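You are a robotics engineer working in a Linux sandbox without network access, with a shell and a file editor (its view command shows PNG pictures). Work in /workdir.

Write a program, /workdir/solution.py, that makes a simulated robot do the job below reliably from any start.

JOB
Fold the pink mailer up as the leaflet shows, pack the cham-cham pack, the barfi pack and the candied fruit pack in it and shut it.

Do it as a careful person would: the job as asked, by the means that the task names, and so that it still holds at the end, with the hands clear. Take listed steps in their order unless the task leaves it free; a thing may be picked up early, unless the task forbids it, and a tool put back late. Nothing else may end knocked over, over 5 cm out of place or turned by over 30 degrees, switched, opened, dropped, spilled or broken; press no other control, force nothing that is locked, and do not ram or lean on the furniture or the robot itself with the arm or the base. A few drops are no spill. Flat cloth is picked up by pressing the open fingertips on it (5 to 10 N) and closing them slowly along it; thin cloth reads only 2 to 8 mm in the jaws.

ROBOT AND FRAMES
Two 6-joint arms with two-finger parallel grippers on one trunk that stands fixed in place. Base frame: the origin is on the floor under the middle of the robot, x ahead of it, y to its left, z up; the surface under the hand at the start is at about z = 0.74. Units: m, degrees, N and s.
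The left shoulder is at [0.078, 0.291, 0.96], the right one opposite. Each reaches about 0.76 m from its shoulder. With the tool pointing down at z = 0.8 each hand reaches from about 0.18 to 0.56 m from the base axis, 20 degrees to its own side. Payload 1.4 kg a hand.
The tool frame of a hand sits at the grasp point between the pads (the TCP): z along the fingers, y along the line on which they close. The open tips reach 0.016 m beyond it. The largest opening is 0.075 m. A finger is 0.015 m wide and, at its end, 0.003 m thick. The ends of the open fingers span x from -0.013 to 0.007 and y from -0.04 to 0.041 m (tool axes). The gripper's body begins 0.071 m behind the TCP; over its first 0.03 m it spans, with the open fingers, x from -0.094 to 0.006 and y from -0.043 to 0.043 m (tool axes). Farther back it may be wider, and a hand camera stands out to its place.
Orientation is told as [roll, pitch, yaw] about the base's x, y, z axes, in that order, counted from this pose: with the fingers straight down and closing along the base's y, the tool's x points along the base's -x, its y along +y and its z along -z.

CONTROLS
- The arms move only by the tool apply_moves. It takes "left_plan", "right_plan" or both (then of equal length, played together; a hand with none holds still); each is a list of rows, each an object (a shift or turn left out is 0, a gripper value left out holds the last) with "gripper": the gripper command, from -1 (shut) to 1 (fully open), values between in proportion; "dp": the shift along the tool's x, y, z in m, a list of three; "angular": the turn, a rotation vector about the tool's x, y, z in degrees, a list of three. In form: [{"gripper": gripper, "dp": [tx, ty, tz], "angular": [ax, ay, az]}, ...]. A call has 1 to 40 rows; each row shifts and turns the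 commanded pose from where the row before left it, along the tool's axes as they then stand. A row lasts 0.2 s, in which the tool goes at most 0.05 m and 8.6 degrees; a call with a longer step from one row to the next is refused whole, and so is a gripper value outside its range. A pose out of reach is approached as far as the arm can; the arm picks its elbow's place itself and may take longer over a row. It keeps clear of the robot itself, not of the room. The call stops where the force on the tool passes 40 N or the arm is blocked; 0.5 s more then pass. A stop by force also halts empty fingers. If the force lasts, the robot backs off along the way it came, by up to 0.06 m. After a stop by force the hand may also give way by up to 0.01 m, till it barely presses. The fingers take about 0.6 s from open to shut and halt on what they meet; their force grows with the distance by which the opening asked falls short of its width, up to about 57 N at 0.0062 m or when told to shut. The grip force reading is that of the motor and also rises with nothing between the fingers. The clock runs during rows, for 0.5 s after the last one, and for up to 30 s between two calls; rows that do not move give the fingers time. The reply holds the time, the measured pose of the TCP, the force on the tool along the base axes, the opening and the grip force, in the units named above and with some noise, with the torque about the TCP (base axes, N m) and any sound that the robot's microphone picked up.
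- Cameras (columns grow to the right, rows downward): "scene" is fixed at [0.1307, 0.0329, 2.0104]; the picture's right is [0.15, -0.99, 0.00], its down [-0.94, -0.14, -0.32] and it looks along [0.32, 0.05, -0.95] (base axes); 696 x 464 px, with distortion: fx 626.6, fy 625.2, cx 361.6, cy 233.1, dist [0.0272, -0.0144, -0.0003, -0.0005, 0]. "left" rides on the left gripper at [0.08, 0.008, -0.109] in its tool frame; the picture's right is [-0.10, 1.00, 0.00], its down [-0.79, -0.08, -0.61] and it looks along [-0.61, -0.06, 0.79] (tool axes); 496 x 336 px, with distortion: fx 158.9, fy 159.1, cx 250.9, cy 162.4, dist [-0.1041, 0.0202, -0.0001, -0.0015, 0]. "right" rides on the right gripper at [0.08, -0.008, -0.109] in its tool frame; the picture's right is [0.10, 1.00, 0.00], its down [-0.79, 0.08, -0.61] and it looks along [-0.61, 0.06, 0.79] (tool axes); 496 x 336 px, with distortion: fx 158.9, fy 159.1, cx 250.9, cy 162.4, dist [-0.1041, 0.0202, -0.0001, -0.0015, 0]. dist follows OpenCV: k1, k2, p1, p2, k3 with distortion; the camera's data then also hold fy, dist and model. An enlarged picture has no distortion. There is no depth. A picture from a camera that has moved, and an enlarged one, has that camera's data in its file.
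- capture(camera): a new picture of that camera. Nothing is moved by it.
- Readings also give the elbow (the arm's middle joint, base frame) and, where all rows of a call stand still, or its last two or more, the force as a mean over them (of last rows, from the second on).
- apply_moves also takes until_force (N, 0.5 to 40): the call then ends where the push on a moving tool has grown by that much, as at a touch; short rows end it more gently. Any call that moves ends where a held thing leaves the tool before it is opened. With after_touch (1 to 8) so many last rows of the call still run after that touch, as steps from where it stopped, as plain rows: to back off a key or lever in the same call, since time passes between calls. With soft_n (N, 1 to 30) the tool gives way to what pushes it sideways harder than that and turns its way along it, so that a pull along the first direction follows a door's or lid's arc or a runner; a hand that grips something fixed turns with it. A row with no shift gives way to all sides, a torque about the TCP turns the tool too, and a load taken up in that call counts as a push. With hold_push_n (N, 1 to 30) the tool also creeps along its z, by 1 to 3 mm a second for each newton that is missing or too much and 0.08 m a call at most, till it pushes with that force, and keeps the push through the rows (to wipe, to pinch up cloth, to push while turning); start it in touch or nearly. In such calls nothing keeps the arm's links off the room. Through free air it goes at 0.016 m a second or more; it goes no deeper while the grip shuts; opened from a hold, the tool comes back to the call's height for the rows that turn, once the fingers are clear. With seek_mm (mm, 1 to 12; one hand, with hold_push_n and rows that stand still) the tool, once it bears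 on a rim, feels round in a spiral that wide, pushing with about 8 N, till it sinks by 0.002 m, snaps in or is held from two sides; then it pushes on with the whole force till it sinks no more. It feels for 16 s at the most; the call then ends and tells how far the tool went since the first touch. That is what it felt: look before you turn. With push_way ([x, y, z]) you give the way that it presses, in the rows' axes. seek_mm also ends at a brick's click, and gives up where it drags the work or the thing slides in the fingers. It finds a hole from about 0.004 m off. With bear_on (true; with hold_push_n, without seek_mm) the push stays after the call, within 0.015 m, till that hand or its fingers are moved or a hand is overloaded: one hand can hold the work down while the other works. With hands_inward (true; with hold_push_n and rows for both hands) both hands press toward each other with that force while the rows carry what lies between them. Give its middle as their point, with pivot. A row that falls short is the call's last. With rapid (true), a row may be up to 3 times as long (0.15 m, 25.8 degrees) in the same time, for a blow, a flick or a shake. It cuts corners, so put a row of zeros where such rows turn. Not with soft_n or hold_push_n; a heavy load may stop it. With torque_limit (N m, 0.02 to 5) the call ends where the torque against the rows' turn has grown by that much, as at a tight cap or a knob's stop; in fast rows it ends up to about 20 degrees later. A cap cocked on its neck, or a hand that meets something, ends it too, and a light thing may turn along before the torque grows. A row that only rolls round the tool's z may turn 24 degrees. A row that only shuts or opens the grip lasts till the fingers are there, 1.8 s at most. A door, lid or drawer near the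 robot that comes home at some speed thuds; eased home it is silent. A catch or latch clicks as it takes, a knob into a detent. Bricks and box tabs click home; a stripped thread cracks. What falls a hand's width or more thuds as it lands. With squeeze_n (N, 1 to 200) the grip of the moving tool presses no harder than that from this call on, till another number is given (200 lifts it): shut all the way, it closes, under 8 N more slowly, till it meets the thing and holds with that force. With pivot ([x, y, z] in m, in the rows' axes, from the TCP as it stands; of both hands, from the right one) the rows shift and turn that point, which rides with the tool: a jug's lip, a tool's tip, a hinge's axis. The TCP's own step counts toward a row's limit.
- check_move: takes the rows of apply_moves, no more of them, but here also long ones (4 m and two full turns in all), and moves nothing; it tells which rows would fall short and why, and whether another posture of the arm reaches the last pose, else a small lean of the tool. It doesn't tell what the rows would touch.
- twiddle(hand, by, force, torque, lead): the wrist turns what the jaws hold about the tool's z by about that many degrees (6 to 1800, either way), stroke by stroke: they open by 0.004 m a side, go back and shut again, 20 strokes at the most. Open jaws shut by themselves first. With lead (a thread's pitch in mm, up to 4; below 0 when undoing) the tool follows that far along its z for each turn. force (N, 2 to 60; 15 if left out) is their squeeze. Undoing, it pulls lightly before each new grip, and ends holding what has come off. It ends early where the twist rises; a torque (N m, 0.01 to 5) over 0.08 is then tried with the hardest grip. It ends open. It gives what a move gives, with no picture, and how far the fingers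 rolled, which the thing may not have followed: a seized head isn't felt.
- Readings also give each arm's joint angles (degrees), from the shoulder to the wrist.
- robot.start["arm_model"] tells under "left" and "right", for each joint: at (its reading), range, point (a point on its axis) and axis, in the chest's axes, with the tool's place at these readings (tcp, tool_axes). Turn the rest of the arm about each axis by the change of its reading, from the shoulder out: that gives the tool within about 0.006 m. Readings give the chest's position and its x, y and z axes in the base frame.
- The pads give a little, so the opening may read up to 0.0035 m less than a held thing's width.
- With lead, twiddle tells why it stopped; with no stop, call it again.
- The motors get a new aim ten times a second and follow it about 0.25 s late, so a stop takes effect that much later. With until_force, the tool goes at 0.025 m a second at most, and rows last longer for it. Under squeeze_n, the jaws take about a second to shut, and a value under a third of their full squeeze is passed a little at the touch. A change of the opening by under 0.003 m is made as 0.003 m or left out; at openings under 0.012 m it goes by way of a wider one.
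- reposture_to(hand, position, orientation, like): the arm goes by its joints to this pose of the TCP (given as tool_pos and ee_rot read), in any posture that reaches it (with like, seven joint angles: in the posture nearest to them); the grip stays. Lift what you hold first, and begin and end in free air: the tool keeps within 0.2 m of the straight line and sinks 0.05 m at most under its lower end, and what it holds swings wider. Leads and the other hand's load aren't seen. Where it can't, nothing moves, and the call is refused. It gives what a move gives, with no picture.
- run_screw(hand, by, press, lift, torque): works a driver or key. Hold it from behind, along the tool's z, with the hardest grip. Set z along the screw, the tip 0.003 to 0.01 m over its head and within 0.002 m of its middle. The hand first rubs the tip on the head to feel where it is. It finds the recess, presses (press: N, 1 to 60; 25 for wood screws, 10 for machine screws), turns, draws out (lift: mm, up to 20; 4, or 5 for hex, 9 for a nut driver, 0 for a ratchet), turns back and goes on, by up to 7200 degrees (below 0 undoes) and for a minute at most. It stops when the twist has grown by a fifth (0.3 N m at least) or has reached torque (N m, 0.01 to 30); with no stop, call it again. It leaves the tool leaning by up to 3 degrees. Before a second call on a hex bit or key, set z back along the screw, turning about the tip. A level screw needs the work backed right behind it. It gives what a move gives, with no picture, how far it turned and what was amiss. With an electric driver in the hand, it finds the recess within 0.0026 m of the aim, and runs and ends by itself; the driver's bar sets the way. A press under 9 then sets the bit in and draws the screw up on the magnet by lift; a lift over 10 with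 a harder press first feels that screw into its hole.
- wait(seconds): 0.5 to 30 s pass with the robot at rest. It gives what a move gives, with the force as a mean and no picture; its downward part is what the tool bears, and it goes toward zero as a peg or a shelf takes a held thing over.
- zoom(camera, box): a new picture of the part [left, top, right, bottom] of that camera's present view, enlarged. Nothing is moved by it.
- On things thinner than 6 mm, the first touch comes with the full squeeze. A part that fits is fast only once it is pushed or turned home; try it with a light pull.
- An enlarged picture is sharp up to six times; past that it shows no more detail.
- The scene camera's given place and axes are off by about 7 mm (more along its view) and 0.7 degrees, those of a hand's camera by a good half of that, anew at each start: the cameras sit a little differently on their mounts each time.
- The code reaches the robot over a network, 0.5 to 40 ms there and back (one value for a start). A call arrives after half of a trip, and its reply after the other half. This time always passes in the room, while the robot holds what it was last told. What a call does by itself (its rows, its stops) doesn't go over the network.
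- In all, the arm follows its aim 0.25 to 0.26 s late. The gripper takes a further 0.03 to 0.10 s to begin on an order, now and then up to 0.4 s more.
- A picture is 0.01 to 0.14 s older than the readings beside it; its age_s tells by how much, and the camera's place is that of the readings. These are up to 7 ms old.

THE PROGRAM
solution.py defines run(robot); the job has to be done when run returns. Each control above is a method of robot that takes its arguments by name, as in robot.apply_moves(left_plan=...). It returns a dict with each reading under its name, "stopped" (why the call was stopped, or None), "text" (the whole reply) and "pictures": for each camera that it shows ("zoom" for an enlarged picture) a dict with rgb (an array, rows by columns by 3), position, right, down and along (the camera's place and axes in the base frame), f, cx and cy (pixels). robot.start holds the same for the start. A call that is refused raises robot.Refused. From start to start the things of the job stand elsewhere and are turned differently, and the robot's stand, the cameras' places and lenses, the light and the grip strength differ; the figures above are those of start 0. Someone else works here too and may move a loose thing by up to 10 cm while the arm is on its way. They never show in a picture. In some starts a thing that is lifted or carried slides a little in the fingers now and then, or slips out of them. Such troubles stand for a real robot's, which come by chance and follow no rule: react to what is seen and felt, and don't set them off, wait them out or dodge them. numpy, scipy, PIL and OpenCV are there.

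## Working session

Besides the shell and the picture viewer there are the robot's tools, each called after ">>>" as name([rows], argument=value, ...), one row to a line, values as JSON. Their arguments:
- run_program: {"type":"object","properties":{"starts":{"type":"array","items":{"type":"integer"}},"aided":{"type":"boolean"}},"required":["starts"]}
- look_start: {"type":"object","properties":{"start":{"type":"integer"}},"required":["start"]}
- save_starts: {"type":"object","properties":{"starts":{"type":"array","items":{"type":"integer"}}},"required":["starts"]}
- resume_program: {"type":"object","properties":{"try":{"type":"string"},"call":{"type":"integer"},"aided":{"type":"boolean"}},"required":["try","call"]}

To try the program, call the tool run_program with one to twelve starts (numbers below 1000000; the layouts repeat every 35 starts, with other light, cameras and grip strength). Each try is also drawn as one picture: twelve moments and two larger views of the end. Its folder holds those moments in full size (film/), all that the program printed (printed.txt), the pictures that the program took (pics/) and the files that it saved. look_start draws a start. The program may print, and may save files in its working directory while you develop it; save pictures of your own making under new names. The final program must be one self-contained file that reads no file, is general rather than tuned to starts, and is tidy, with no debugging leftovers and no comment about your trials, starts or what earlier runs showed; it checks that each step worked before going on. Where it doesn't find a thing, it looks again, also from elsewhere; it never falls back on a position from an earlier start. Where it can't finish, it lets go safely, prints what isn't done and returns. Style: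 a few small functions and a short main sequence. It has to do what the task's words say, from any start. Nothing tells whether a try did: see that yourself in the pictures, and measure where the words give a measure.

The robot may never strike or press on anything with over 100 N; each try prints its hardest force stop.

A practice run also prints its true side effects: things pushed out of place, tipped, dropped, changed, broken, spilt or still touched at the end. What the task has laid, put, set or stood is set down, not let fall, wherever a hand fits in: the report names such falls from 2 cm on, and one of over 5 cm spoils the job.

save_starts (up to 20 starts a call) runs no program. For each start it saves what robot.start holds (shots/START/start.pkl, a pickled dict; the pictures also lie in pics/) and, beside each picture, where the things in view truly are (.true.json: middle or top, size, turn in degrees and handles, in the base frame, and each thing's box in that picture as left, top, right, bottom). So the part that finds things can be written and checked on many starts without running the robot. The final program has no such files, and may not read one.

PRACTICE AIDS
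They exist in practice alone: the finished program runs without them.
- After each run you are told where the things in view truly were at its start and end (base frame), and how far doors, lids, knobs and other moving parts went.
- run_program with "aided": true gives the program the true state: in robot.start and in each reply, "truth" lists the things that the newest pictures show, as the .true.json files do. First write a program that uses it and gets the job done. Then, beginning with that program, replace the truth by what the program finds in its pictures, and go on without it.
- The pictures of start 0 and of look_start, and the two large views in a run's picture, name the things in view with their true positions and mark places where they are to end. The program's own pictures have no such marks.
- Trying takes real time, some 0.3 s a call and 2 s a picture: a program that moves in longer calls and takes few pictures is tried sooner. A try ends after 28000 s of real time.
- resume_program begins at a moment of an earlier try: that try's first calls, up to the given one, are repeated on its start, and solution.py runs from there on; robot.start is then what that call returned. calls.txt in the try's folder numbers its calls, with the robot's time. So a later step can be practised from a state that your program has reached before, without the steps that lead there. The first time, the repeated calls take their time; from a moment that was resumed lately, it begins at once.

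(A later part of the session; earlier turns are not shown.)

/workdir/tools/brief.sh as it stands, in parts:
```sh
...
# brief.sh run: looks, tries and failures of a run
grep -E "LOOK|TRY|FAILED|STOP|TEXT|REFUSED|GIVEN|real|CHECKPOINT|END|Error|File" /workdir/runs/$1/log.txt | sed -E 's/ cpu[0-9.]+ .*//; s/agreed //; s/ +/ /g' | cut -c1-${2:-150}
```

>>> run_program(starts=[7,19,27,1,31,9,28,0,10,21], aided=true)

```text
start 7: the program ran to its end; ended at 805 s after 376 calls; force stops 0; side effects: none; picture: runs/068_start7/film.png
truly, at the start (base frame, m): pink mailer middle [0.303, -0.181, 0.741], turned -62.0 degrees; cham-cham pack middle [0.28, -0.388, 0.752], turned 30.0 degrees; pink mailer inside top [0.307, -0.179, 0.743], turned -62.0 degrees; barfi pack middle [0.349, 0.21, 0.75], turned 77.0 degrees; candied fruit pack middle [0.522, -0.27, 0.75], turned -12.0 degrees; pink mailer left wall top middle [0.232, -0.049, 0.741], turned to -0.0 degrees (shut 90.0, open 0.0); pink mailer left inner wall middle [0.217, -0.021, 0.741], turned to -0.0 degrees (shut 90.0, open 0.0); pink mailer left back ear middle [0.322, -0.049, 0.741], turned to 0.0 degrees (shut 90.0, open 0.0); pink mailer left outer wall middle [0.248, -0.078, 0.741], turned to -0.0 degrees (shut 90.0, open 0.0); brass pillar sleeve middle [0.324, -0.477, 0.789], turned -90.0 degrees; pink mailer left lid wing middle [0.398, -0.019, 0.741], turned to 0.0 degrees (shut 90.0, open 0.0); steel leg sleeve middle [0.272, -0.477, 0.773], turned -90.0 degrees; pink mailer right front ear middle [0.285, -0.313, 0.741], turned to -0.0 degrees (shut 90.0, open 0.0); pink mailer right inner wall middle [0.389, -0.341, 0.741], turned to -0.0 degrees (shut 90.0, open 0.0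); pink mailer right wall top middle [0.374, -0.313, 0.741], turned to -0.0 degrees (shut 90.0, open 0.0); pink mailer left front ear middle [0.183, -0.124, 0.741], turned to -0.0 degrees (shut 90.0, open 0.0)
truly, at the end (base frame, m): pink mailer middle [0.491, -0.19, 0.741], turned -93.0 degrees; cham-cham pack middle [0.499, -0.183, 0.755], turned 90.0 degrees; pink mailer inside top [0.495, -0.19, 0.743], turned -93.0 degrees; barfi pack middle [0.493, -0.148, 0.777], turned -93.0 degrees; candied fruit pack middle [0.494, -0.206, 0.777], turned 177.0 degrees; pink mailer tuck flap middle [0.488, -0.19, 0.908], turned to -35.0 degrees (shut 90.0, open 0.0); pink mailer right lid wing middle [0.494, -0.267, 0.83], turned to 92.0 degrees (shut 90.0, open 0.0); pink mailer lid middle [0.515, -0.191, 0.841], turned to 34.4 degrees (shut 90.0, open 0.0); pink mailer right wall top middle [0.487, -0.275, 0.799], turned to 91.6 degrees (shut 90.0, open 0.0); pink mailer left lid wing middle [0.501, -0.114, 0.83], turned to 90.6 degrees (shut 90.0, open 0.0); pink mailer right inner wall middle [0.487, -0.272, 0.771], turned to 87.7 degrees (shut 90.0, open 0.0); pink mailer right outer wall middle [0.486, -0.279, 0.771], turned to 89.5 degrees (shut 90.0, open 0.0); pink mailer front wall middle [0.439, -0.188, 0.77], turned to 89.5 degrees (shut 90.0, open 0.0); pink mailer back wall middle [0.543, -0.193, 0.771], turned to 89.4 degrees (shut 90.0, open 0.0); pink mailer left wall top middle [0.495, -0.105, 0.799], turned to 92.7 degrees (shut 90.0, open 0.0); pink mailer left inner wall middle [0.495, -0.109, 0.771], turned to 86.6 degrees (shut 90.0, open 0.0)
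truly, parts that move: pink mailer left wall top turns from 90 (shut) to 0 (open) degrees: -0 at the start, -0 to 96.8 on the way, 92.7 at the end; pink mailer left inner wall turns from 90 (shut) to 0 (open) degrees: -0 at the start, -0 to 109.5 on the way, 86.6 at the end; pink mailer left back ear turns from 90 (shut) to 0 (open) degrees: 0 at the start, 0 to 158.9 on the way, 89.4 at the end; pink mailer left outer wall turns from 90 (shut) to 0 (open) degrees: -0 at the start, -0 to 90.3 on the way, 89.5 at the end; pink mailer left lid wing turns from 90 (shut) to 0 (open) degrees: 0 at the start, 0 to 165.5 on the way, 90.6 at the end; pink mailer right front ear turns from 90 (shut) to 0 (open) degrees: -0 at the start, -13.9 to 156.2 on the way, 89.4 at the end; pink mailer right inner wall turns from 90 (shut) to 0 (open) degrees: -0 at the start, -0 to 111.3 on the way, 87.7 at the end; pink mailer right wall top turns from 90 (shut) to 0 (open) degrees: -0 at the start, -0 to 93.4 on the way, 91.6 at the end
given up: the lid does not stay shut

start 19: the program ran to its end; ended at 694 s after 325 calls; force stops 0; side effects: none; picture: runs/068_start19/film.png
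truly, at the start (base frame, m): pink mailer middle [0.476, 0.055, 0.741], turned -90.0 degrees; cham-cham pack middle [0.571, -0.272, 0.752], turned 71.0 degrees; pink mailer inside top [0.48, 0.055, 0.743], turned -90.0 degrees; barfi pack middle [0.612, 0.261, 0.75], turned -177.0 degrees; candied fruit pack middle [0.652, -0.146, 0.75], turned 18.0 degrees; pink mailer left front ear middle [0.398, 0.163, 0.741], turned to -0.0 degrees (shut 90.0, open 0.0); pink mailer front wall middle [0.396, 0.056, 0.741], turned to 0.0 degrees (shut 90.0, open 0.0); steel leg sleeve middle [0.422, -0.487, 0.773], turned -90.0 degrees; steel leg sleeve middle [0.422, -0.432, 0.773], turned -90.0 degrees; press spindle middle [0.448, -0.542, 0.786], turned 90.0 degrees; steel leg sleeve middle [0.422, -0.377, 0.773], turned -90.0 degrees; brass pillar sleeve middle [0.474, -0.487, 0.789], turned -90.0 degrees; brass pillar sleeve middle [0.474, -0.432, 0.789], turned -90.0 degrees; pink mailer left outer wall middle [0.477, 0.173, 0.741], turned to -0.0 degrees (shut 90.0, open 0.0); brass pillar sleeve middle [0.474, -0.377, 0.789], turned -90.0 degrees; pink mailer left wall top middle [0.477, 0.205, 0.741], turned to -0.0 degrees (shut 90.0, open 0.0)
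truly, at the end (base frame, m): pink mailer middle [0.464, -0.012, 0.741], turned -88.0 degrees; cham-cham pack middle [0.474, -0.02, 0.755], turned 92.0 degrees; pink mailer inside top [0.468, -0.012, 0.743], turned -88.0 degrees; barfi pack middle [0.465, 0.013, 0.777], turned 90.0 degrees; candied fruit pack middle [0.477, -0.048, 0.777], turned -177.0 degrees; pink mailer left lid wing middle [0.493, 0.065, 0.85], turned to 91.5 degrees (shut 90.0, open 0.0); pink mailer right lid wing middle [0.498, -0.088, 0.85], turned to 92.1 degrees (shut 90.0, open 0.0); pink mailer tuck flap middle [0.518, -0.011, 0.925], turned to 0.0 degrees (shut 90.0, open 0.0); pink mailer left wall top middle [0.461, 0.073, 0.799], turned to 93.4 degrees (shut 90.0, open 0.0); pink mailer right wall top middle [0.466, -0.098, 0.799], turned to 91.2 degrees (shut 90.0, open 0.0); pink mailer lid middle [0.516, -0.011, 0.849], turned to -0.9 degrees (shut 90.0, open 0.0); pink mailer left outer wall middle [0.461, 0.076, 0.771], turned to 89.5 degrees (shut 90.0, open 0.0); pink mailer right outer wall middle [0.466, -0.101, 0.771], turned to 89.5 degrees (shut 90.0, open 0.0); pink mailer left inner wall middle [0.461, 0.069, 0.771], turned to 85.9 degrees (shut 90.0, open 0.0); pink mailer right inner wall middle [0.466, -0.094, 0.771], turned to 88.1 degrees (shut 90.0, open 0.0); brass pillar sleeve middle [0.474, -0.377, 0.789], turned -90.0 degrees
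truly, parts that move: pink mailer left front ear turns from 90 (shut) to 0 (open) degrees: -0 at the start, -15.4 to 154.2 on the way, 89.4 at the end; pink mailer front wall turns from 90 (shut) to 0 (open) degrees: 0 at the start, 0 to 142.1 on the way, 89.4 at the end; pink mailer left outer wall turns from 90 (shut) to 0 (open) degrees: -0 at the start, -0 to 90.3 on the way, 89.5 at the end; pink mailer left wall top turns from 90 (shut) to 0 (open) degrees: -0 at the start, -0 to 97.8 on the way, 93.4 at the end; pink mailer left inner wall turns from 90 (shut) to 0 (open) degrees: -0 at the start, -0 to 110.7 on the way, 85.9 at the end; pink mailer right inner wall turns from 90 (shut) to 0 (open) degrees: -0 at the start, -0 to 111.2 on the way, 88.1 at the end; pink mailer right wall top turns from 90 (shut) to 0 (open) degrees: -0 at the start, -0 to 92.7 on the way, 91.2 at the end; pink mailer right outer wall turns from 90 (shut) to 0 (open) degrees: -0 at the start, -0.2 to 90.4 on the way, 89.5 at the end
given up: the flap does not stay folded

start 27: the program ran to its end; ended at 912 s after 444 calls; force stops 0; side effects: none; picture: runs/068_start27/film.png
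truly, at the start (base frame, m): pink mailer middle [0.518, 0.027, 0.741], turned 71.0 degrees; cham-cham pack middle [0.423, -0.301, 0.752], turned 31.0 degrees; pink mailer inside top [0.514, 0.028, 0.743], turned 71.0 degrees; barfi pack middle [0.43, 0.266, 0.75], turned 34.0 degrees; candied fruit pack middle [0.73, -0.209, 0.75], turned -157.0 degrees; pink mailer tuck flap middle [0.297, 0.105, 0.741], turned to -0.0 degrees (shut 90.0, open 0.0); pink mailer lid middle [0.367, 0.08, 0.741], turned to -0.0 degrees (shut 90.0, open 0.0); pink mailer left inner wall middle [0.458, -0.144, 0.741], turned to -0.0 degrees (shut 90.0, open 0.0); pink mailer right lid wing middle [0.4, 0.172, 0.741], turned to 0.0 degrees (shut 90.0, open 0.0); pink mailer left wall top middle [0.468, -0.115, 0.741], turned to -0.0 degrees (shut 90.0, open 0.0); pink mailer left back ear middle [0.408, -0.048, 0.741], turned to 0.0 degrees (shut 90.0, open 0.0); pink mailer left lid wing middle [0.335, -0.013, 0.741], turned to 0.0 degrees (shut 90.0, open 0.0); pink mailer left outer wall middle [0.479, -0.084, 0.741], turned to -0.0 degrees (shut 90.0, open 0.0); pink mailer back wall middle [0.442, 0.053, 0.741], turned to -0.0 degrees (shut 90.0, open 0.0); pink mailer right back ear middle [0.479, 0.154, 0.741], turned to 0.0 degrees (shut 90.0, open 0.0); pink mailer left front ear middle [0.557, -0.101, 0.741], turned to -0.0 degrees (shut 90.0, open 0.0)
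truly, at the end (base frame, m): pink mailer middle [0.4, 0.0, 0.741], turned -89.0 degrees; cham-cham pack middle [0.413, -0.004, 0.755], turned 91.0 degrees; pink mailer inside top [0.404, 0.0, 0.743], turned -89.0 degrees; barfi pack middle [0.405, 0.03, 0.777], turned -90.0 degrees; candied fruit pack middle [0.731, -0.211, 0.75], turned -153.0 degrees; pink mailer right lid wing middle [0.453, -0.097, 0.85], turned to 0.5 degrees (shut 90.0, open 0.0); pink mailer left lid wing middle [0.452, 0.099, 0.85], turned to 0.9 degrees (shut 90.0, open 0.0); pink mailer right wall top middle [0.401, -0.085, 0.799], turned to 91.1 degrees (shut 90.0, open 0.0); pink mailer left wall top middle [0.399, 0.086, 0.799], turned to 93.6 degrees (shut 90.0, open 0.0); pink mailer tuck flap middle [0.454, 0.001, 0.925], turned to 0.0 degrees (shut 90.0, open 0.0); pink mailer right outer wall middle [0.401, -0.088, 0.771], turned to 89.5 degrees (shut 90.0, open 0.0); pink mailer left outer wall middle [0.399, 0.089, 0.771], turned to 89.5 degrees (shut 90.0, open 0.0); pink mailer right inner wall middle [0.401, -0.081, 0.771], turned to 88.2 degrees (shut 90.0, open 0.0); pink mailer left inner wall middle [0.399, 0.082, 0.771], turned to 85.7 degrees (shut 90.0, open 0.0); steel leg sleeve middle [0.422, -0.427, 0.773], turned -90.0 degrees; brass pillar sleeve middle [0.474, -0.427, 0.789], turned -90.0 degrees
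truly, parts that move: pink mailer tuck flap turns from 90 (shut) to 0 (open) degrees: -0 at the start, -0 to -0 on the way, 0 at the end; pink mailer lid turns from 90 (shut) to 0 (open) degrees: -0 at the start, -0.1 to 0.1 on the way, -0.1 at the end; pink mailer left inner wall turns from 90 (shut) to 0 (open) degrees: -0 at the start, -0 to 111.3 on the way, 85.7 at the end; pink mailer right lid wing turns from 90 (shut) to 0 (open) degrees: 0 at the start, 0 to 0.5 on the way, 0.5 at the end; pink mailer left wall top turns from 90 (shut) to 0 (open) degrees: -0 at the start, -0 to 93.7 on the way, 93.6 at the end; pink mailer left back ear turns from 90 (shut) to 0 (open) degrees: 0 at the start, 0 to 162.3 on the way, 89.4 at the end; pink mailer left lid wing turns from 90 (shut) to 0 (open) degrees: 0 at the start, 0 to 0.9 on the way, 0.9 at the end; pink mailer left outer wall turns from 90 (shut) to 0 (open) degrees: -0 at the start, -0 to 90.1 on the way, 89.5 at the end
given up: the candied fruit pack could not be put in

start 1: the program ran to its end; ended at 834 s after 387 calls; force stops 0; side effects: none; picture: runs/068_start1/film.png
truly, at the start (base frame, m): pink mailer middle [0.416, 0.039, 0.741], turned 130.0 degrees; cham-cham pack middle [0.424, -0.27, 0.752], turned -25.0 degrees; pink mailer inside top [0.412, 0.036, 0.743], turned 130.0 degrees; barfi pack middle [0.391, 0.291, 0.75], turned -166.0 degrees; candied fruit pack middle [0.472, -0.183, 0.75], turned 164.0 degrees; pink mailer right wall top middle [0.319, 0.154, 0.741], turned to -0.0 degrees (shut 90.0, open 0.0); pink mailer right outer wall middle [0.34, 0.129, 0.741], turned to -0.0 degrees (shut 90.0, open 0.0); pink mailer right inner wall middle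 [0.299, 0.178, 0.741], turned to -0.0 degrees (shut 90.0, open 0.0); pink mailer left lid wing middle [0.356, -0.139, 0.741], turned to 0.0 degrees (shut 90.0, open 0.0); pink mailer right back ear middle [0.286, 0.071, 0.741], turned to 0.0 degrees (shut 90.0, open 0.0); pink mailer tuck flap middle [0.236, -0.112, 0.741], turned to -0.0 degrees (shut 90.0, open 0.0); pink mailer lid middle [0.293, -0.063, 0.741], turned to -0.0 degrees (shut 90.0, open 0.0); pink mailer right front ear middle [0.407, 0.172, 0.741], turned to -0.0 degrees (shut 90.0, open 0.0); pink mailer left back ear middle [0.424, -0.094, 0.741], turned to 0.0 degrees (shut 90.0, open 0.0); pink mailer back wall middle [0.354, -0.013, 0.741], turned to -0.0 degrees (shut 90.0, open 0.0); pink mailer right lid wing middle [0.23, 0.012, 0.741], turned to 0.0 degrees (shut 90.0, open 0.0)
truly, at the end (base frame, m): pink mailer middle [0.496, -0.191, 0.741], turned -93.0 degrees; cham-cham pack middle [0.505, -0.182, 0.755], turned 91.0 degrees; pink mailer inside top [0.5, -0.191, 0.743], turned -93.0 degrees; barfi pack middle [0.497, -0.15, 0.777], turned 85.0 degrees; candied fruit pack middle [0.497, -0.208, 0.777], turned -5.0 degrees; pink mailer tuck flap middle [0.493, -0.19, 0.908], turned to -34.6 degrees (shut 90.0, open 0.0); pink mailer right lid wing middle [0.499, -0.267, 0.83], turned to 91.9 degrees (shut 90.0, open 0.0); pink mailer lid middle [0.52, -0.192, 0.841], turned to 34.0 degrees (shut 90.0, open 0.0); pink mailer right wall top middle [0.492, -0.276, 0.799], turned to 91.7 degrees (shut 90.0, open 0.0); pink mailer left lid wing middle [0.506, -0.114, 0.83], turned to 89.6 degrees (shut 90.0, open 0.0); pink mailer right inner wall middle [0.492, -0.272, 0.771], turned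 to 87.6 degrees (shut 90.0, open 0.0); pink mailer right outer wall middle [0.492, -0.279, 0.771], turned to 89.5 degrees (shut 90.0, open 0.0); pink mailer front wall middle [0.444, -0.188, 0.77], turned to 89.7 degrees (shut 90.0, open 0.0); pink mailer back wall middle [0.547, -0.193, 0.771], turned to 89.5 degrees (shut 90.0, open 0.0); pink mailer left wall top middle [0.499, -0.105, 0.799], turned to 92.5 degrees (shut 90.0, open 0.0); pink mailer left inner wall middle [0.499, -0.109, 0.771], turned to 86.8 degrees (shut 90.0, open 0.0)
truly, parts that move: pink mailer right wall top turns from 90 (shut) to 0 (open) degrees: -0 at the start, -0 to 93.7 on the way, 91.7 at the end; pink mailer right outer wall turns from 90 (shut) to 0 (open) degrees: -0 at the start, -0 to 90.3 on the way, 89.5 at the end; pink mailer right inner wall turns from 90 (shut) to 0 (open) degrees: -0 at the start, -0 to 111.2 on the way, 87.6 at the end; pink mailer left lid wing turns from 90 (shut) to 0 (open) degrees: 0 at the start, -0.1 to 165.5 on the way, 89.6 at the end; pink mailer right back ear turns from 90 (shut) to 0 (open) degrees: 0 at the start, 0 to 163.2 on the way, 89.4 at the end; pink mailer tuck flap turns from 90 (shut) to 0 (open) degrees: -0 at the start, -84.8 to -0 on the way, -34.6 at the end; pink mailer lid turns from 90 (shut) to 0 (open) degrees: -0 at the start, -1.3 to 88.9 on the way, 34 at the end; pink mailer right front ear turns from 90 (shut) to 0 (open) degrees: -0 at the start, -20 to 154.8 on the way, 89.4 at the end
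given up: the lid does not stay shut

start 31: the program ran to its end; ended at 801 s after 364 calls; force stops 0; side effects: none; picture: runs/068_start31/film.png
truly, at the start (base frame, m): pink mailer middle [0.444, 0.133, 0.741], turned -84.0 degrees; cham-cham pack middle [0.395, -0.177, 0.752], turned 145.0 degrees; pink mailer inside top [0.448, 0.133, 0.743], turned -84.0 degrees; barfi pack middle [0.357, 0.395, 0.75], turned 11.0 degrees; candied fruit pack middle [0.612, -0.038, 0.75], turned 61.0 degrees; pink mailer left front ear middle [0.354, 0.231, 0.741], turned to -0.0 degrees (shut 90.0, open 0.0); pink mailer left outer wall middle [0.431, 0.25, 0.741], turned to -0.0 degrees (shut 90.0, open 0.0); pink mailer left wall top middle [0.428, 0.282, 0.741], turned to -0.0 degrees (shut 90.0, open 0.0); pink mailer left inner wall middle [0.425, 0.313, 0.741], turned to -0.0 degrees (shut 90.0, open 0.0); pink mailer front wall middle [0.364, 0.125, 0.741], turned to 0.0 degrees (shut 90.0, open 0.0); pink mailer right front ear middle [0.376, 0.018, 0.741], turned to -0.0 degrees (shut 90.0, open 0.0); pink mailer left back ear middle [0.511, 0.248, 0.741], turned to 0.0 degrees (shut 90.0, open 0.0); pink mailer right wall top middle [0.459, -0.016, 0.741], turned to -0.0 degrees (shut 90.0, open 0.0); pink mailer right outer wall middle [0.456, 0.016, 0.741], turned to -0.0 degrees (shut 90.0, open 0.0); pink mailer right inner wall middle [0.463, -0.047, 0.741], turned to -0.0 degrees (shut 90.0, open 0.0); pink mailer back wall middle [0.524, 0.141, 0.741], turned to -0.0 degrees (shut 90.0, open 0.0)
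truly, at the end (base frame, m): pink mailer middle [0.465, -0.039, 0.741], turned -91.0 degrees; cham-cham pack middle [0.479, -0.045, 0.755], turned -91.0 degrees; pink mailer inside top [0.469, -0.039, 0.743], turned -91.0 degrees; barfi pack middle [0.474, -0.012, 0.777], turned -91.0 degrees; candied fruit pack middle [0.473, -0.075, 0.777], turned 177.0 degrees; pink mailer left lid wing middle [0.497, 0.038, 0.85], turned to 88.7 degrees (shut 90.0, open 0.0); pink mailer right lid wing middle [0.496, -0.113, 0.85], turned to 99.0 degrees (shut 90.0, open 0.0); pink mailer tuck flap middle [0.518, -0.039, 0.925], turned to 0.1 degrees (shut 90.0, open 0.0); brass pillar sleeve middle [0.424, -0.277, 0.789], turned -90.0 degrees; pink mailer right wall top middle [0.464, -0.124, 0.799], turned to 90.8 degrees (shut 90.0, open 0.0); pink mailer left wall top middle [0.466, 0.046, 0.799], turned to 94.4 degrees (shut 90.0, open 0.0); brass pillar sleeve middle [0.424, -0.332, 0.789], turned -90.0 degrees; pink mailer lid middle [0.517, -0.039, 0.849], turned to -0.7 degrees (shut 90.0, open 0.0); steel leg sleeve middle [0.372, -0.277, 0.773], turned -90.0 degrees; pink mailer right outer wall middle [0.464, -0.127, 0.771], turned to 89.5 degrees (shut 90.0, open 0.0); pink mailer left outer wall middle [0.466, 0.05, 0.771], turned to 89.5 degrees (shut 90.0, open 0.0)
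truly, parts that move: pink mailer left front ear turns from 90 (shut) to 0 (open) degrees: -0 at the start, -18.7 to 152.9 on the way, 89.4 at the end; pink mailer left outer wall turns from 90 (shut) to 0 (open) degrees: -0 at the start, -0 to 90 on the way, 89.5 at the end; pink mailer left wall top turns from 90 (shut) to 0 (open) degrees: -0 at the start, -0 to 98.2 on the way, 94.4 at the end; pink mailer left inner wall turns from 90 (shut) to 0 (open) degrees: -0 at the start, -0 to 110 on the way, 84.9 at the end; pink mailer front wall turns from 90 (shut) to 0 (open) degrees: 0 at the start, 0 to 143.1 on the way, 89.2 at the end; pink mailer right front ear turns from 90 (shut) to 0 (open) degrees: -0 at the start, -18.7 to 153.3 on the way, 89.4 at the end; pink mailer left back ear turns from 90 (shut) to 0 (open) degrees: 0 at the start, 0 to 165.5 on the way, 89.4 at the end; pink mailer right wall top turns from 90 (shut) to 0 (open) degrees: -0 at the start, -0.1 to 95.4 on the way, 90.8 at the end
given up: the flap does not stay folded

start 9: the program ran to its end; ended at 739 s after 343 calls; force stops 1, the hardest at 40 N; side effects: none; picture: runs/068_start9/film.png
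truly, at the start (base frame, m): pink mailer middle [0.311, 0.017, 0.741], turned -95.0 degrees; cham-cham pack middle [0.348, -0.258, 0.752], turned -106.0 degrees; pink mailer inside top [0.315, 0.017, 0.743], turned -95.0 degrees; barfi pack middle [0.443, 0.32, 0.75], turned -22.0 degrees; candied fruit pack middle [0.458, -0.296, 0.75], turned 144.0 degrees; pink mailer left wall top middle [0.323, 0.167, 0.741], turned to -0.0 degrees (shut 90.0, open 0.0); pink mailer left inner wall middle [0.326, 0.198, 0.741], turned to -0.0 degrees (shut 90.0, open 0.0); pink mailer left outer wall middle [0.32, 0.135, 0.741], turned to -0.0 degrees (shut 90.0, open 0.0); pink mailer left back ear middle [0.398, 0.118, 0.741], turned to 0.0 degrees (shut 90.0, open 0.0); pink mailer right inner wall middle [0.296, -0.163, 0.741], turned to -0.0 degrees (shut 90.0, open 0.0); pink mailer right wall top middle [0.299, -0.132, 0.741], turned to -0.0 degrees (shut 90.0, open 0.0); pink mailer right back ear middle [0.381, -0.096, 0.741], turned to 0.0 degrees (shut 90.0, open 0.0); pink mailer right outer wall middle [0.301, -0.1, 0.741], turned to -0.0 degrees (shut 90.0, open 0.0); pink mailer right lid wing middle [0.462, -0.093, 0.741], turned to 0.0 degrees (shut 90.0, open 0.0); pink mailer left front ear middle [0.241, 0.131, 0.741], turned to -0.0 degrees (shut 90.0, open 0.0); pink mailer left lid wing middle [0.478, 0.102, 0.741], turned to 0.0 degrees (shut 90.0, open 0.0)
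truly, at the end (base frame, m): pink mailer middle [0.501, -0.19, 0.741], turned -92.0 degrees; cham-cham pack middle [0.513, -0.192, 0.755], turned -90.0 degrees; pink mailer inside top [0.505, -0.19, 0.743], turned -92.0 degrees; barfi pack middle [0.507, -0.149, 0.777], turned -92.0 degrees; candied fruit pack middle [0.504, -0.207, 0.777], turned 177.0 degrees; pink mailer tuck flap middle [0.496, -0.19, 0.907], turned to -35.3 degrees (shut 90.0, open 0.0); pink mailer lid middle [0.524, -0.191, 0.841], turned to 35.1 degrees (shut 90.0, open 0.0); pink mailer right lid wing middle [0.504, -0.266, 0.829], turned to 91.2 degrees (shut 90.0, open 0.0); pink mailer left lid wing middle [0.509, -0.113, 0.829], turned to 90.9 degrees (shut 90.0, open 0.0); pink mailer right wall top middle [0.498, -0.275, 0.8], turned to 87.8 degrees (shut 90.0, open 0.0); pink mailer left wall top middle [0.504, -0.105, 0.799], turned to 92.5 degrees (shut 90.0, open 0.0); pink mailer front wall middle [0.449, -0.188, 0.77], turned to 89.5 degrees (shut 90.0, open 0.0); pink mailer right inner wall middle [0.498, -0.271, 0.772], turned to 91.5 degrees (shut 90.0, open 0.0); pink mailer right outer wall middle [0.497, -0.278, 0.771], turned to 89.5 degrees (shut 90.0, open 0.0); pink mailer back wall middle [0.552, -0.192, 0.771], turned to 89.6 degrees (shut 90.0, open 0.0); pink mailer left inner wall middle [0.504, -0.108, 0.771], turned to 86.8 degrees (shut 90.0, open 0.0)
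truly, parts that move: pink mailer left wall top turns from 90 (shut) to 0 (open) degrees: -0 at the start, -0 to 98.1 on the way, 92.5 at the end; pink mailer left inner wall turns from 90 (shut) to 0 (open) degrees: -0 at the start, -0 to 109.8 on the way, 86.8 at the end; pink mailer left outer wall turns from 90 (shut) to 0 (open) degrees: -0 at the start, -0 to 90.1 on the way, 89.5 at the end; pink mailer left back ear turns from 90 (shut) to 0 (open) degrees: 0 at the start, 0 to 161.6 on the way, 89.4 at the end; pink mailer right inner wall turns from 90 (shut) to 0 (open) degrees: -0 at the start, -0 to 111 on the way, 91.5 at the end; pink mailer right wall top turns from 90 (shut) to 0 (open) degrees: -0 at the start, -0 to 89.7 on the way, 87.8 at the end; pink mailer right back ear turns from 90 (shut) to 0 (open) degrees: 0 at the start, 0 to 161 on the way, 89.4 at the end; pink mailer right outer wall turns from 90 (shut) to 0 (open) degrees: -0 at the start, -0.3 to 90.4 on the way, 89.5 at the end
given up: the mailer does not look as it should

start 28: the program ran to its end; ended at 708 s after 333 calls; force stops 0; side effects: none; picture: runs/068_start28/film.png
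truly, at the start (base frame, m): pink mailer middle [0.334, 0.119, 0.741], turned -89.0 degrees; cham-cham pack middle [0.278, -0.136, 0.752], turned 107.0 degrees; pink mailer inside top [0.338, 0.119, 0.743], turned -89.0 degrees; barfi pack middle [0.305, 0.382, 0.75], turned -145.0 degrees; candied fruit pack middle [0.468, -0.174, 0.75], turned 145.0 degrees; press spindle middle [0.348, -0.442, 0.786], turned 90.0 degrees; brass pillar sleeve middle [0.374, -0.387, 0.789], turned -90.0 degrees; steel leg sleeve middle [0.322, -0.387, 0.773], turned -90.0 degrees; brass pillar sleeve middle [0.374, -0.332, 0.789], turned -90.0 degrees; steel leg sleeve middle [0.322, -0.332, 0.773], turned -90.0 degrees; peg board middle [0.348, -0.357, 0.754], turned -90.0 degrees; brass pillar sleeve middle [0.374, -0.277, 0.789], turned -90.0 degrees; steel leg sleeve middle [0.322, -0.277, 0.773], turned -90.0 degrees; pink mailer left outer wall middle [0.332, 0.236, 0.741], turned to -0.0 degrees (shut 90.0, open 0.0); pink mailer left wall top middle [0.332, 0.269, 0.741], turned to -0.0 degrees (shut 90.0, open 0.0); pink mailer left inner wall middle [0.331, 0.3, 0.741], turned to -0.0 degrees (shut 90.0, open 0.0)
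truly, at the end (base frame, m): pink mailer middle [0.455, -0.016, 0.741], turned -88.0 degrees; cham-cham pack middle [0.466, -0.023, 0.755], turned 93.0 degrees; pink mailer inside top [0.459, -0.016, 0.743], turned -88.0 degrees; barfi pack middle [0.462, 0.013, 0.777], turned 93.0 degrees; candied fruit pack middle [0.459, -0.053, 0.777], turned -177.0 degrees; pink mailer left lid wing middle [0.484, 0.061, 0.85], turned to 92.4 degrees (shut 90.0, open 0.0); pink mailer right lid wing middle [0.49, -0.09, 0.85], turned to 94.0 degrees (shut 90.0, open 0.0); pink mailer tuck flap middle [0.509, -0.014, 0.925], turned to -0.0 degrees (shut 90.0, open 0.0); pink mailer right wall top middle [0.459, -0.101, 0.799], turned to 91.6 degrees (shut 90.0, open 0.0); pink mailer left wall top middle [0.452, 0.069, 0.799], turned to 93.1 degrees (shut 90.0, open 0.0); brass pillar sleeve middle [0.374, -0.277, 0.789], turned -91.0 degrees; pink mailer lid middle [0.508, -0.014, 0.849], turned to -0.6 degrees (shut 90.0, open 0.0); pink mailer right outer wall middle [0.459, -0.105, 0.771], turned to 89.5 degrees (shut 90.0, open 0.0); pink mailer left outer wall middle [0.452, 0.072, 0.771], turned to 89.5 degrees (shut 90.0, open 0.0); brass pillar sleeve middle [0.374, -0.332, 0.789], turned -90.0 degrees; pink mailer right inner wall middle [0.459, -0.098, 0.771], turned to 87.7 degrees (shut 90.0, open 0.0)
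truly, parts that move: pink mailer left outer wall turns from 90 (shut) to 0 (open) degrees: -0 at the start, -0 to 90.4 on the way, 89.5 at the end; pink mailer left wall top turns from 90 (shut) to 0 (open) degrees: -0 at the start, -0 to 98.1 on the way, 93.1 at the end; pink mailer left inner wall turns from 90 (shut) to 0 (open) degrees: -0 at the start, -0 to 109.7 on the way, 86.1 at the end; pink mailer left front ear turns from 90 (shut) to 0 (open) degrees: -0 at the start, -18.5 to 153.4 on the way, 89.4 at the end; pink mailer left back ear turns from 90 (shut) to 0 (open) degrees: 0 at the start, 0 to 166.1 on the way, 89.4 at the end; pink mailer right back ear turns from 90 (shut) to 0 (open) degrees: 0 at the start, 0 to 162.6 on the way, 89.4 at the end; pink mailer right inner wall turns from 90 (shut) to 0 (open) degrees: -0 at the start, -0 to 110.4 on the way, 87.7 at the end; pink mailer right wall top turns from 90 (shut) to 0 (open) degrees: -0 at the start, -0.1 to 94.4 on the way, 91.6 at the end
given up: the flap does not stay folded

start 0: the program ran to its end; ended at 818 s after 400 calls; force stops 0; side effects: candied fruit pack was let fall 3 cm into its place; picture: runs/068_start0/film.png
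truly, at the start (base frame, m): pink mailer middle [0.466, 0.049, 0.741], turned 37.0 degrees; cham-cham pack middle [0.556, -0.168, 0.752], turned 93.0 degrees; pink mailer inside top [0.464, 0.052, 0.743], turned 37.0 degrees; barfi pack middle [0.458, 0.37, 0.75], turned -36.0 degrees; candied fruit pack middle [0.713, 0.017, 0.75], turned -84.0 degrees; pink mailer left inner wall middle [0.321, -0.06, 0.741], turned to -0.0 degrees (shut 90.0, open 0.0); pink mailer left wall top middle [0.346, -0.041, 0.741], turned to -0.0 degrees (shut 90.0, open 0.0); pink mailer left outer wall middle [0.372, -0.021, 0.741], turned to -0.0 degrees (shut 90.0, open 0.0); pink mailer left front ear middle [0.427, -0.079, 0.741], turned to -0.0 degrees (shut 90.0, open 0.0); pink mailer left lid wing middle [0.292, 0.118, 0.741], turned to 0.0 degrees (shut 90.0, open 0.0); pink mailer lid middle [0.371, 0.177, 0.741], turned to -0.0 degrees (shut 90.0, open 0.0); pink mailer tuck flap middle [0.326, 0.237, 0.741], turned to -0.0 degrees (shut 90.0, open 0.0); pink mailer left back ear middle [0.333, 0.048, 0.741], turned to 0.0 degrees (shut 90.0, open 0.0); pink mailer back wall middle [0.418, 0.113, 0.741], turned to -0.0 degrees (shut 90.0, open 0.0); steel leg sleeve middle [0.372, -0.327, 0.773], turned -90.0 degrees; brass pillar sleeve middle [0.424, -0.327, 0.789], turned -90.0 degrees
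truly, at the end (base frame, m): pink mailer middle [0.396, 0.021, 0.741], turned -88.0 degrees; cham-cham pack middle [0.408, 0.011, 0.755], turned 92.0 degrees; pink mailer inside top [0.4, 0.021, 0.743], turned -88.0 degrees; barfi pack middle [0.399, 0.051, 0.777], turned -88.0 degrees; candied fruit pack middle [0.674, -0.17, 0.75], turned -87.0 degrees; pink mailer left lid wing middle [0.445, 0.12, 0.85], turned to 0.2 degrees (shut 90.0, open 0.0); brass pillar sleeve middle [0.424, -0.327, 0.789], turned -90.0 degrees; steel leg sleeve middle [0.372, -0.327, 0.773], turned -90.0 degrees; pink mailer left wall top middle [0.393, 0.106, 0.799], turned to 93.3 degrees (shut 90.0, open 0.0); pink mailer right lid wing middle [0.451, -0.076, 0.85], turned to 0.7 degrees (shut 90.0, open 0.0); brass pillar sleeve middle [0.424, -0.382, 0.789], turned -90.0 degrees; steel leg sleeve middle [0.372, -0.382, 0.773], turned -90.0 degrees; pink mailer tuck flap middle [0.449, 0.022, 0.925], turned to 0.0 degrees (shut 90.0, open 0.0); pink mailer left outer wall middle [0.393, 0.109, 0.771], turned to 89.5 degrees (shut 90.0, open 0.0); pink mailer left inner wall middle [0.393, 0.102, 0.771], turned to 85.9 degrees (shut 90.0, open 0.0); pink mailer right wall top middle [0.398, -0.064, 0.799], turned to 92.2 degrees (shut 90.0, open 0.0)
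truly, parts that move: pink mailer left inner wall turns from 90 (shut) to 0 (open) degrees: -0 at the start, -0 to 111 on the way, 85.9 at the end; pink mailer left wall top turns from 90 (shut) to 0 (open) degrees: -0 at the start, -0 to 97.9 on the way, 93.3 at the end; pink mailer left outer wall turns from 90 (shut) to 0 (open) degrees: -0 at the start, -0.1 to 90.4 on the way, 89.5 at the end; pink mailer left front ear turns from 90 (shut) to 0 (open) degrees: -0 at the start, -16.8 to 154 on the way, 89.4 at the end; pink mailer left lid wing turns from 90 (shut) to 0 (open) degrees: 0 at the start, 0 to 0.2 on the way, 0.2 at the end; pink mailer lid turns from 90 (shut) to 0 (open) degrees: -0 at the start, -0 to 0.2 on the way, 0.2 at the end; pink mailer tuck flap turns from 90 (shut) to 0 (open) degrees: -0 at the start, -0 to -0 on the way, 0 at the end; pink mailer left back ear turns from 90 (shut) to 0 (open) degrees: 0 at the start, 0 to 166.2 on the way, 89.4 at the end
given up: the candied fruit pack could not be put in

start 10: the program ran to its end; ended at 594 s after 278 calls; force stops 0; side effects: none; picture: runs/068_start10/film.png
truly, at the start (base frame, m): pink mailer middle [0.372, 0.064, 0.741], turned -31.0 degrees; cham-cham pack middle [0.639, -0.111, 0.752], turned -177.0 degrees; pink mailer inside top [0.374, 0.067, 0.743], turned -31.0 degrees; barfi pack middle [0.32, 0.31, 0.75], turned 58.0 degrees; candied fruit pack middle [0.416, -0.185, 0.75], turned -87.0 degrees; pink mailer front wall middle [0.331, -0.005, 0.741], turned to 0.0 degrees (shut 90.0, open 0.0); pink mailer right front ear middle [0.424, -0.059, 0.741], turned to -0.0 degrees (shut 90.0, open 0.0); pink mailer left back ear middle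 [0.32, 0.186, 0.741], turned to 0.0 degrees (shut 90.0, open 0.0); pink mailer left outer wall middle [0.271, 0.124, 0.741], turned to -0.0 degrees (shut 90.0, open 0.0); pink mailer left wall top middle [0.243, 0.14, 0.741], turned to -0.0 degrees (shut 90.0, open 0.0); pink mailer left front ear middle [0.239, 0.05, 0.741], turned to -0.0 degrees (shut 90.0, open 0.0); pink mailer left inner wall middle [0.216, 0.156, 0.741], turned to -0.0 degrees (shut 90.0, open 0.0); pink mailer right outer wall middle [0.473, 0.004, 0.741], turned to -0.0 degrees (shut 90.0, open 0.0); pink mailer left lid wing middle [0.369, 0.251, 0.741], turned to 0.0 degrees (shut 90.0, open 0.0); pink mailer back wall middle [0.413, 0.133, 0.741], turned to -0.0 degrees (shut 90.0, open 0.0); pink mailer right wall top middle [0.501, -0.013, 0.741], turned to -0.0 degrees (shut 90.0, open 0.0)
truly, at the end (base frame, m): pink mailer middle [0.364, 0.133, 0.741], turned -141.0 degrees; cham-cham pack middle [0.42, 0.011, 0.752], turned -92.0 degrees; pink mailer inside top [0.366, 0.129, 0.743], turned -141.0 degrees; barfi pack middle [0.347, 0.373, 0.75], turned 57.0 degrees; candied fruit pack middle [0.434, -0.277, 0.75], turned -177.0 degrees; brass pillar sleeve middle [0.374, -0.382, 0.789], turned -90.0 degrees; steel leg sleeve middle [0.322, -0.382, 0.773], turned -90.0 degrees; brass pillar sleeve middle [0.374, -0.437, 0.789], turned -90.0 degrees; brass pillar sleeve middle [0.374, -0.327, 0.789], turned -90.0 degrees; steel leg sleeve middle [0.322, -0.437, 0.773], turned -90.0 degrees; steel leg sleeve middle [0.322, -0.327, 0.773], turned -90.0 degrees; press spindle middle [0.348, -0.492, 0.786], turned 90.0 degrees; peg board middle [0.348, -0.407, 0.754], turned -90.0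 degrees; pink mailer left wall top middle [0.43, 0.187, 0.799], turned to 93.3 degrees (shut 90.0, open 0.0); pink mailer tuck flap middle [0.393, 0.097, 0.925], turned to -0.5 degrees (shut 90.0, open 0.0); pink mailer front wall middle [0.331, 0.173, 0.77], turned to 89.4 degrees (shut 90.0, open 0.0)
truly, parts that move: pink mailer front wall turns from 90 (shut) to 0 (open) degrees: 0 at the start, 0 to 142.1 on the way, 89.4 at the end; pink mailer right front ear turns from 90 (shut) to 0 (open) degrees: -0 at the start, -15.9 to 156 on the way, 89.4 at the end; pink mailer left back ear turns from 90 (shut) to 0 (open) degrees: 0 at the start, 0 to 163.5 on the way, 89.5 at the end; pink mailer left outer wall turns from 90 (shut) to 0 (open) degrees: -0 at the start, -0 to 90.4 on the way, 89.5 at the end; pink mailer left wall top turns from 90 (shut) to 0 (open) degrees: -0 at the start, -0 to 96.9 on the way, 93.3 at the end; pink mailer left front ear turns from 90 (shut) to 0 (open) degrees: -0 at the start, -15.9 to 154.3 on the way, 89.4 at the end; pink mailer left inner wall turns from 90 (shut) to 0 (open) degrees: -0 at the start, -0 to 111.2 on the way, 86 at the end; pink mailer right outer wall turns from 90 (shut) to 0 (open) degrees: -0 at the start, -0.2 to 90.3 on the way, 89.5 at the end
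given up: the cham-cham pack is nowhere to be seen

start 21: the program ran to its end; ended at 681 s after 316 calls; force stops 0; side effects: none; picture: runs/068_start21/film.png
truly, at the start (base frame, m): pink mailer middle [0.431, -0.067, 0.741], turned -34.0 degrees; cham-cham pack middle [0.359, -0.327, 0.752], turned -58.0 degrees; pink mailer inside top [0.434, -0.064, 0.743], turned -34.0 degrees; barfi pack middle [0.429, 0.283, 0.75], turned -28.0 degrees; candied fruit pack middle [0.682, -0.204, 0.75], turned 81.0 degrees; pink mailer front wall middle [0.386, -0.133, 0.741], turned to 0.0 degrees (shut 90.0, open 0.0); pink mailer right front ear middle [0.475, -0.193, 0.741], turned to -0.0 degrees (shut 90.0, open 0.0); pink mailer left front ear middle [0.298, -0.072, 0.741], turned to -0.0 degrees (shut 90.0, open 0.0); pink mailer left inner wall middle [0.282, 0.035, 0.741], turned to -0.0 degrees (shut 90.0, open 0.0); pink mailer left wall top middle [0.308, 0.017, 0.741], turned to -0.0 degrees (shut 90.0, open 0.0); pink mailer left outer wall middle [0.334, -0.001, 0.741], turned to -0.0 degrees (shut 90.0, open 0.0); pink mailer left back ear middle [0.387, 0.059, 0.741], turned to 0.0 degrees (shut 90.0, open 0.0); pink mailer right outer wall middle [0.528, -0.134, 0.741], turned to -0.0 degrees (shut 90.0, open 0.0); pink mailer right wall top middle [0.555, -0.152, 0.741], turned to -0.0 degrees (shut 90.0, open 0.0); pink mailer left lid wing middle [0.44, 0.12, 0.741], turned to 0.0 degrees (shut 90.0, open 0.0); pink mailer back wall middle [0.477, -0.001, 0.741], turned to -0.0 degrees (shut 90.0, open 0.0)
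truly, at the end (base frame, m): pink mailer middle [0.469, -0.008, 0.741], turned -87.0 degrees; cham-cham pack middle [0.477, -0.018, 0.755], turned 93.0 degrees; pink mailer inside top [0.473, -0.008, 0.743], turned -87.0 degrees; barfi pack middle [0.474, 0.017, 0.777], turned -88.0 degrees; candied fruit pack middle [0.478, -0.049, 0.777], turned -176.0 degrees; pink mailer left lid wing middle [0.497, 0.07, 0.85], turned to 90.3 degrees (shut 90.0, open 0.0); pink mailer right lid wing middle [0.504, -0.082, 0.85], turned to 93.0 degrees (shut 90.0, open 0.0); pink mailer tuck flap middle [0.524, -0.005, 0.925], turned to -0.0 degrees (shut 90.0, open 0.0); pink mailer right wall top middle [0.473, -0.093, 0.799], turned to 91.3 degrees (shut 90.0, open 0.0); pink mailer left wall top middle [0.465, 0.077, 0.799], turned to 93.4 degrees (shut 90.0, open 0.0); pink mailer lid middle [0.522, -0.005, 0.849], turned to -1.1 degrees (shut 90.0, open 0.0); pink mailer right outer wall middle [0.473, -0.096, 0.771], turned to 89.5 degrees (shut 90.0, open 0.0); pink mailer left outer wall middle [0.465, 0.081, 0.771], turned to 89.5 degrees (shut 90.0, open 0.0); pink mailer right inner wall middle [0.473, -0.089, 0.771], turned to 88.0 degrees (shut 90.0, open 0.0); pink mailer left inner wall middle [0.465, 0.073, 0.771], turned to 85.9 degrees (shut 90.0, open 0.0); pink mailer front wall middle [0.417, -0.01, 0.77], turned to 89.5 degrees (shut 90.0, open 0.0)
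truly, parts that move: pink mailer front wall turns from 90 (shut) to 0 (open) degrees: 0 at the start, 0 to 142.6 on the way, 89.5 at the end; pink mailer right front ear turns from 90 (shut) to 0 (open) degrees: -0 at the start, -17.5 to 156.8 on the way, 89.4 at the end; pink mailer left front ear turns from 90 (shut) to 0 (open) degrees: -0 at the start, -17.5 to 154.7 on the way, 89.4 at the end; pink mailer left inner wall turns from 90 (shut) to 0 (open) degrees: -0 at the start, -0 to 110.7 on the way, 85.9 at the end; pink mailer left wall top turns from 90 (shut) to 0 (open) degrees: -0 at the start, -0 to 94 on the way, 93.4 at the end; pink mailer left outer wall turns from 90 (shut) to 0 (open) degrees: -0 at the start, -0 to 90.4 on the way, 89.5 at the end; pink mailer left back ear turns from 90 (shut) to 0 (open) degrees: 0 at the start, 0 to 161.5 on the way, 89.4 at the end; pink mailer right outer wall turns from 90 (shut) to 0 (open) degrees: -0 at the start, -0 to 90.3 on the way, 89.5 at the end
given up: the flap does not stay folded
```

```bash
cd /workdir
for s in 19 28 7; do echo == $s; awk '/CHECKPOINT fold_flap/{f=1} f' runs/068_start$s/log.txt | sed -E 's/ F[0-9]+ B[0-9]+//; s/ [rl](fe|be|o|t|i)[0-9]+//g; s/ cpu.*//; s/agreed //' | cut -c1-190 | grep -v "release:\|look:" | head -22; done
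```

```text
== 19
CHECKPOINT fold_flap call 291 t 644.3
TRY crease_flap
#291 t644 crease_flap:1611 r[168 9 233] e[0 1 3] r0 w0.0 | [467 -11 y-88] L-1 rw92 lw92
FAILED crease_flap Failed the right hand cannot reach [ 499. -169.  968.]
LOOK #298 0.83 [468 -11 y-88] moved [-1.2 -2.   0.4] err [0.1 0.8 0.3] T3/0 L0/-1
LOOK #301 0.82 [470 -12 y-88] moved [0.  0.  0.2] err [1.3 2.8 0.2] T0/0 L0/-1
TRY crease_flap
#301 t659 crease_flap:1611 r[170 7 228] e[-1 -1 -2] r0 w0.0 | [467 -11 y-88] L-1 rw92 lw92
FAILED crease_flap Failed the right hand cannot reach [ 499. -170.  968.]
LOOK #308 0.82 [468 -12 y-88] moved [ 0.  -2.   0.2] err [1.3 0.8 0.4] T2/0 L0/-1
LOOK #311 0.82 [471 -12 y-88] moved [ 0.   1.  -0.1] err [1.3 3.8 0. ] T2/0 L0/-1
TRY crease_flap
#311 t673 crease_flap:1611 r[172 7 230] e[1 -1 0] r0 w0.0 | [467 -11 y-88] L-1 rw92 lw92
FAILED crease_flap Failed the right hand cannot reach [ 499. -170.  968.]
LOOK #318 0.83 [469 -11 y-88] moved [-1. -2.  0.] err [0.3 1.8 0. ] T3/0 L0/-1
LOOK #321 0.82 [471 -12 y-88] moved [0.  0.  0.2] err [1.3 3.8 0.3] T2/0 L0/-1
GIVEN UP 321 the flap does not stay folded | run:1843 > fold_flap:1629
real 895.56
== 28
CHECKPOINT fold_flap call 299 t 658.8
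TRY crease_flap
#299 t659 crease_flap:1611 r[167 10 230] e[0 -1 0] r0 w0.0 | [462 -13 y-88] rw94 lw92
FAILED crease_flap Failed the right hand cannot reach [ 498. -169.  968.]
LOOK #306 0.73 [465 -13 y-87] moved [ 0.  -1.8 -0.1] err [0.1 2.8 0.7] T48/-0 L0/-1
LOOK #309 0.71 [467 -13 y-87] moved [ 0.2  0.  -0.2] err [0.3 4.5 0.5] T1/-0 L0/-1
TRY crease_flap
#309 t673 crease_flap:1611 r[169 11 233] e[0 1 3] r0 w0.0 | [462 -13 y-88] rw94 lw92
FAILED crease_flap Failed the right hand cannot reach [ 497. -171.  968.]
LOOK #316 0.74 [466 -13 y-87] moved [-0.2 -1.2  0.5] err [0.1 3.3 1.1] T49/-0 L0/-1
LOOK #319 0.72 [467 -13 y-87] moved [0.  0.2 0. ] err [0.3 4.8 0.5] T0/-0 L0/-1
TRY crease_flap
#319 t688 crease_flap:1611 r[169 9 231] e[0 -2 1] r0 w0.0 | [462 -13 y-88] rw94 lw92
FAILED crease_flap Failed the right hand cannot reach [ 498. -171.  968.]
LOOK #326 0.73 [465 -12 y-87] moved [-1. -2.  0.] err [-0.7  2.8  0.6] T48/-0 L0/-1
LOOK #329 0.71 [468 -13 y-87] moved [-0.2  0.5 -0.2] err [0.  5.3 0.3] T1/-0 L0/-1
GIVEN UP 329 the flap does not stay folded | run:1843 > fold_flap:1629
real 898.2
== 7
CHECKPOINT fold_flap call 320 t 714.7
TRY crease_flap
#320 t715 crease_flap:1611 r[167 10 230] e[0 0 0] r0 w0.0 | [463 -12 y-88] rw92 lw91
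FAILED crease_flap Failed the right hand cannot reach [ 497. -169.  968.]
LOOK #327 0.63 [466 -11 y-89] moved [-0.5 -1.  -1. ] err [-0.5  3.2 -1.2] T56/0 L0/-1
LOOK #330 0.70 [468 -12 y-88] moved [ 0.   1.  -0.1] err [-0.   5.2 -0.3] T56/0 L0/-1
CHECKPOINT shut_lid call 330 t 729.1
TRY tuck_in
#331 t732 tuck_in:1646 r[11 44 235] e[-1 -3 -2] r1 w48.1 | [463 -12 y-88] rw92 lw91
#332 t734 tuck_in:1647 r[10 47 202] e[-3 -1 3] r0 w48.1 | [463 -12 y-88] rw92 lw91
#333 t737 tuck_in:1648 r[17 31 140] e[5 6 2] r2 w48.1 | [463 -12 y-88] L2 rw92 lw91
#334 t741 tuck_in:1649 r[21 -35 78] e[-4 5 7] r2 w42.0 | [480 5 y-84] L68 T-7 rw92 lw91
#335 t745 tuck_in:1653 r[20 -37 66] e[-5 12 0] r4 w48.8 | [480 5 y-84] L91 T-87 rw92 lw91
#336 t747 tuck_in:1655 r[21 -47 127] e[-4 1 1] r1 w48.5 | [479 4 y-84] L54 T-45 rw92 lw91
LOOK #339 0.74 [360 -250 y-103] moved [ 234.  -116.   -14.9] err [ 7.6 24.3 75.8] L71/33
LOOK #342 0.52 [476 -267 y-88] moved [255.  -1.   0.] err [ 73.  -22.4   2.7] L2/17
TRY tuck_in
FAILED tuck_in Failed the right hand cannot reach [ 527. -387.  977.]
LOOK #349 0.69 [495 -191 y-93] moved [-75.2  21.5  -5. ] err [ 1.7  1.6 -0.2] L32/34
LOOK #352 0.71 [499 -191 y-92] moved [-75.   25.5  -3.5] err [1.6 5.6 1.3] L33/34
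TRY tuck_in
FAILED tuck_in Failed the right hand cannot reach [ 543. -314.  977.]
```

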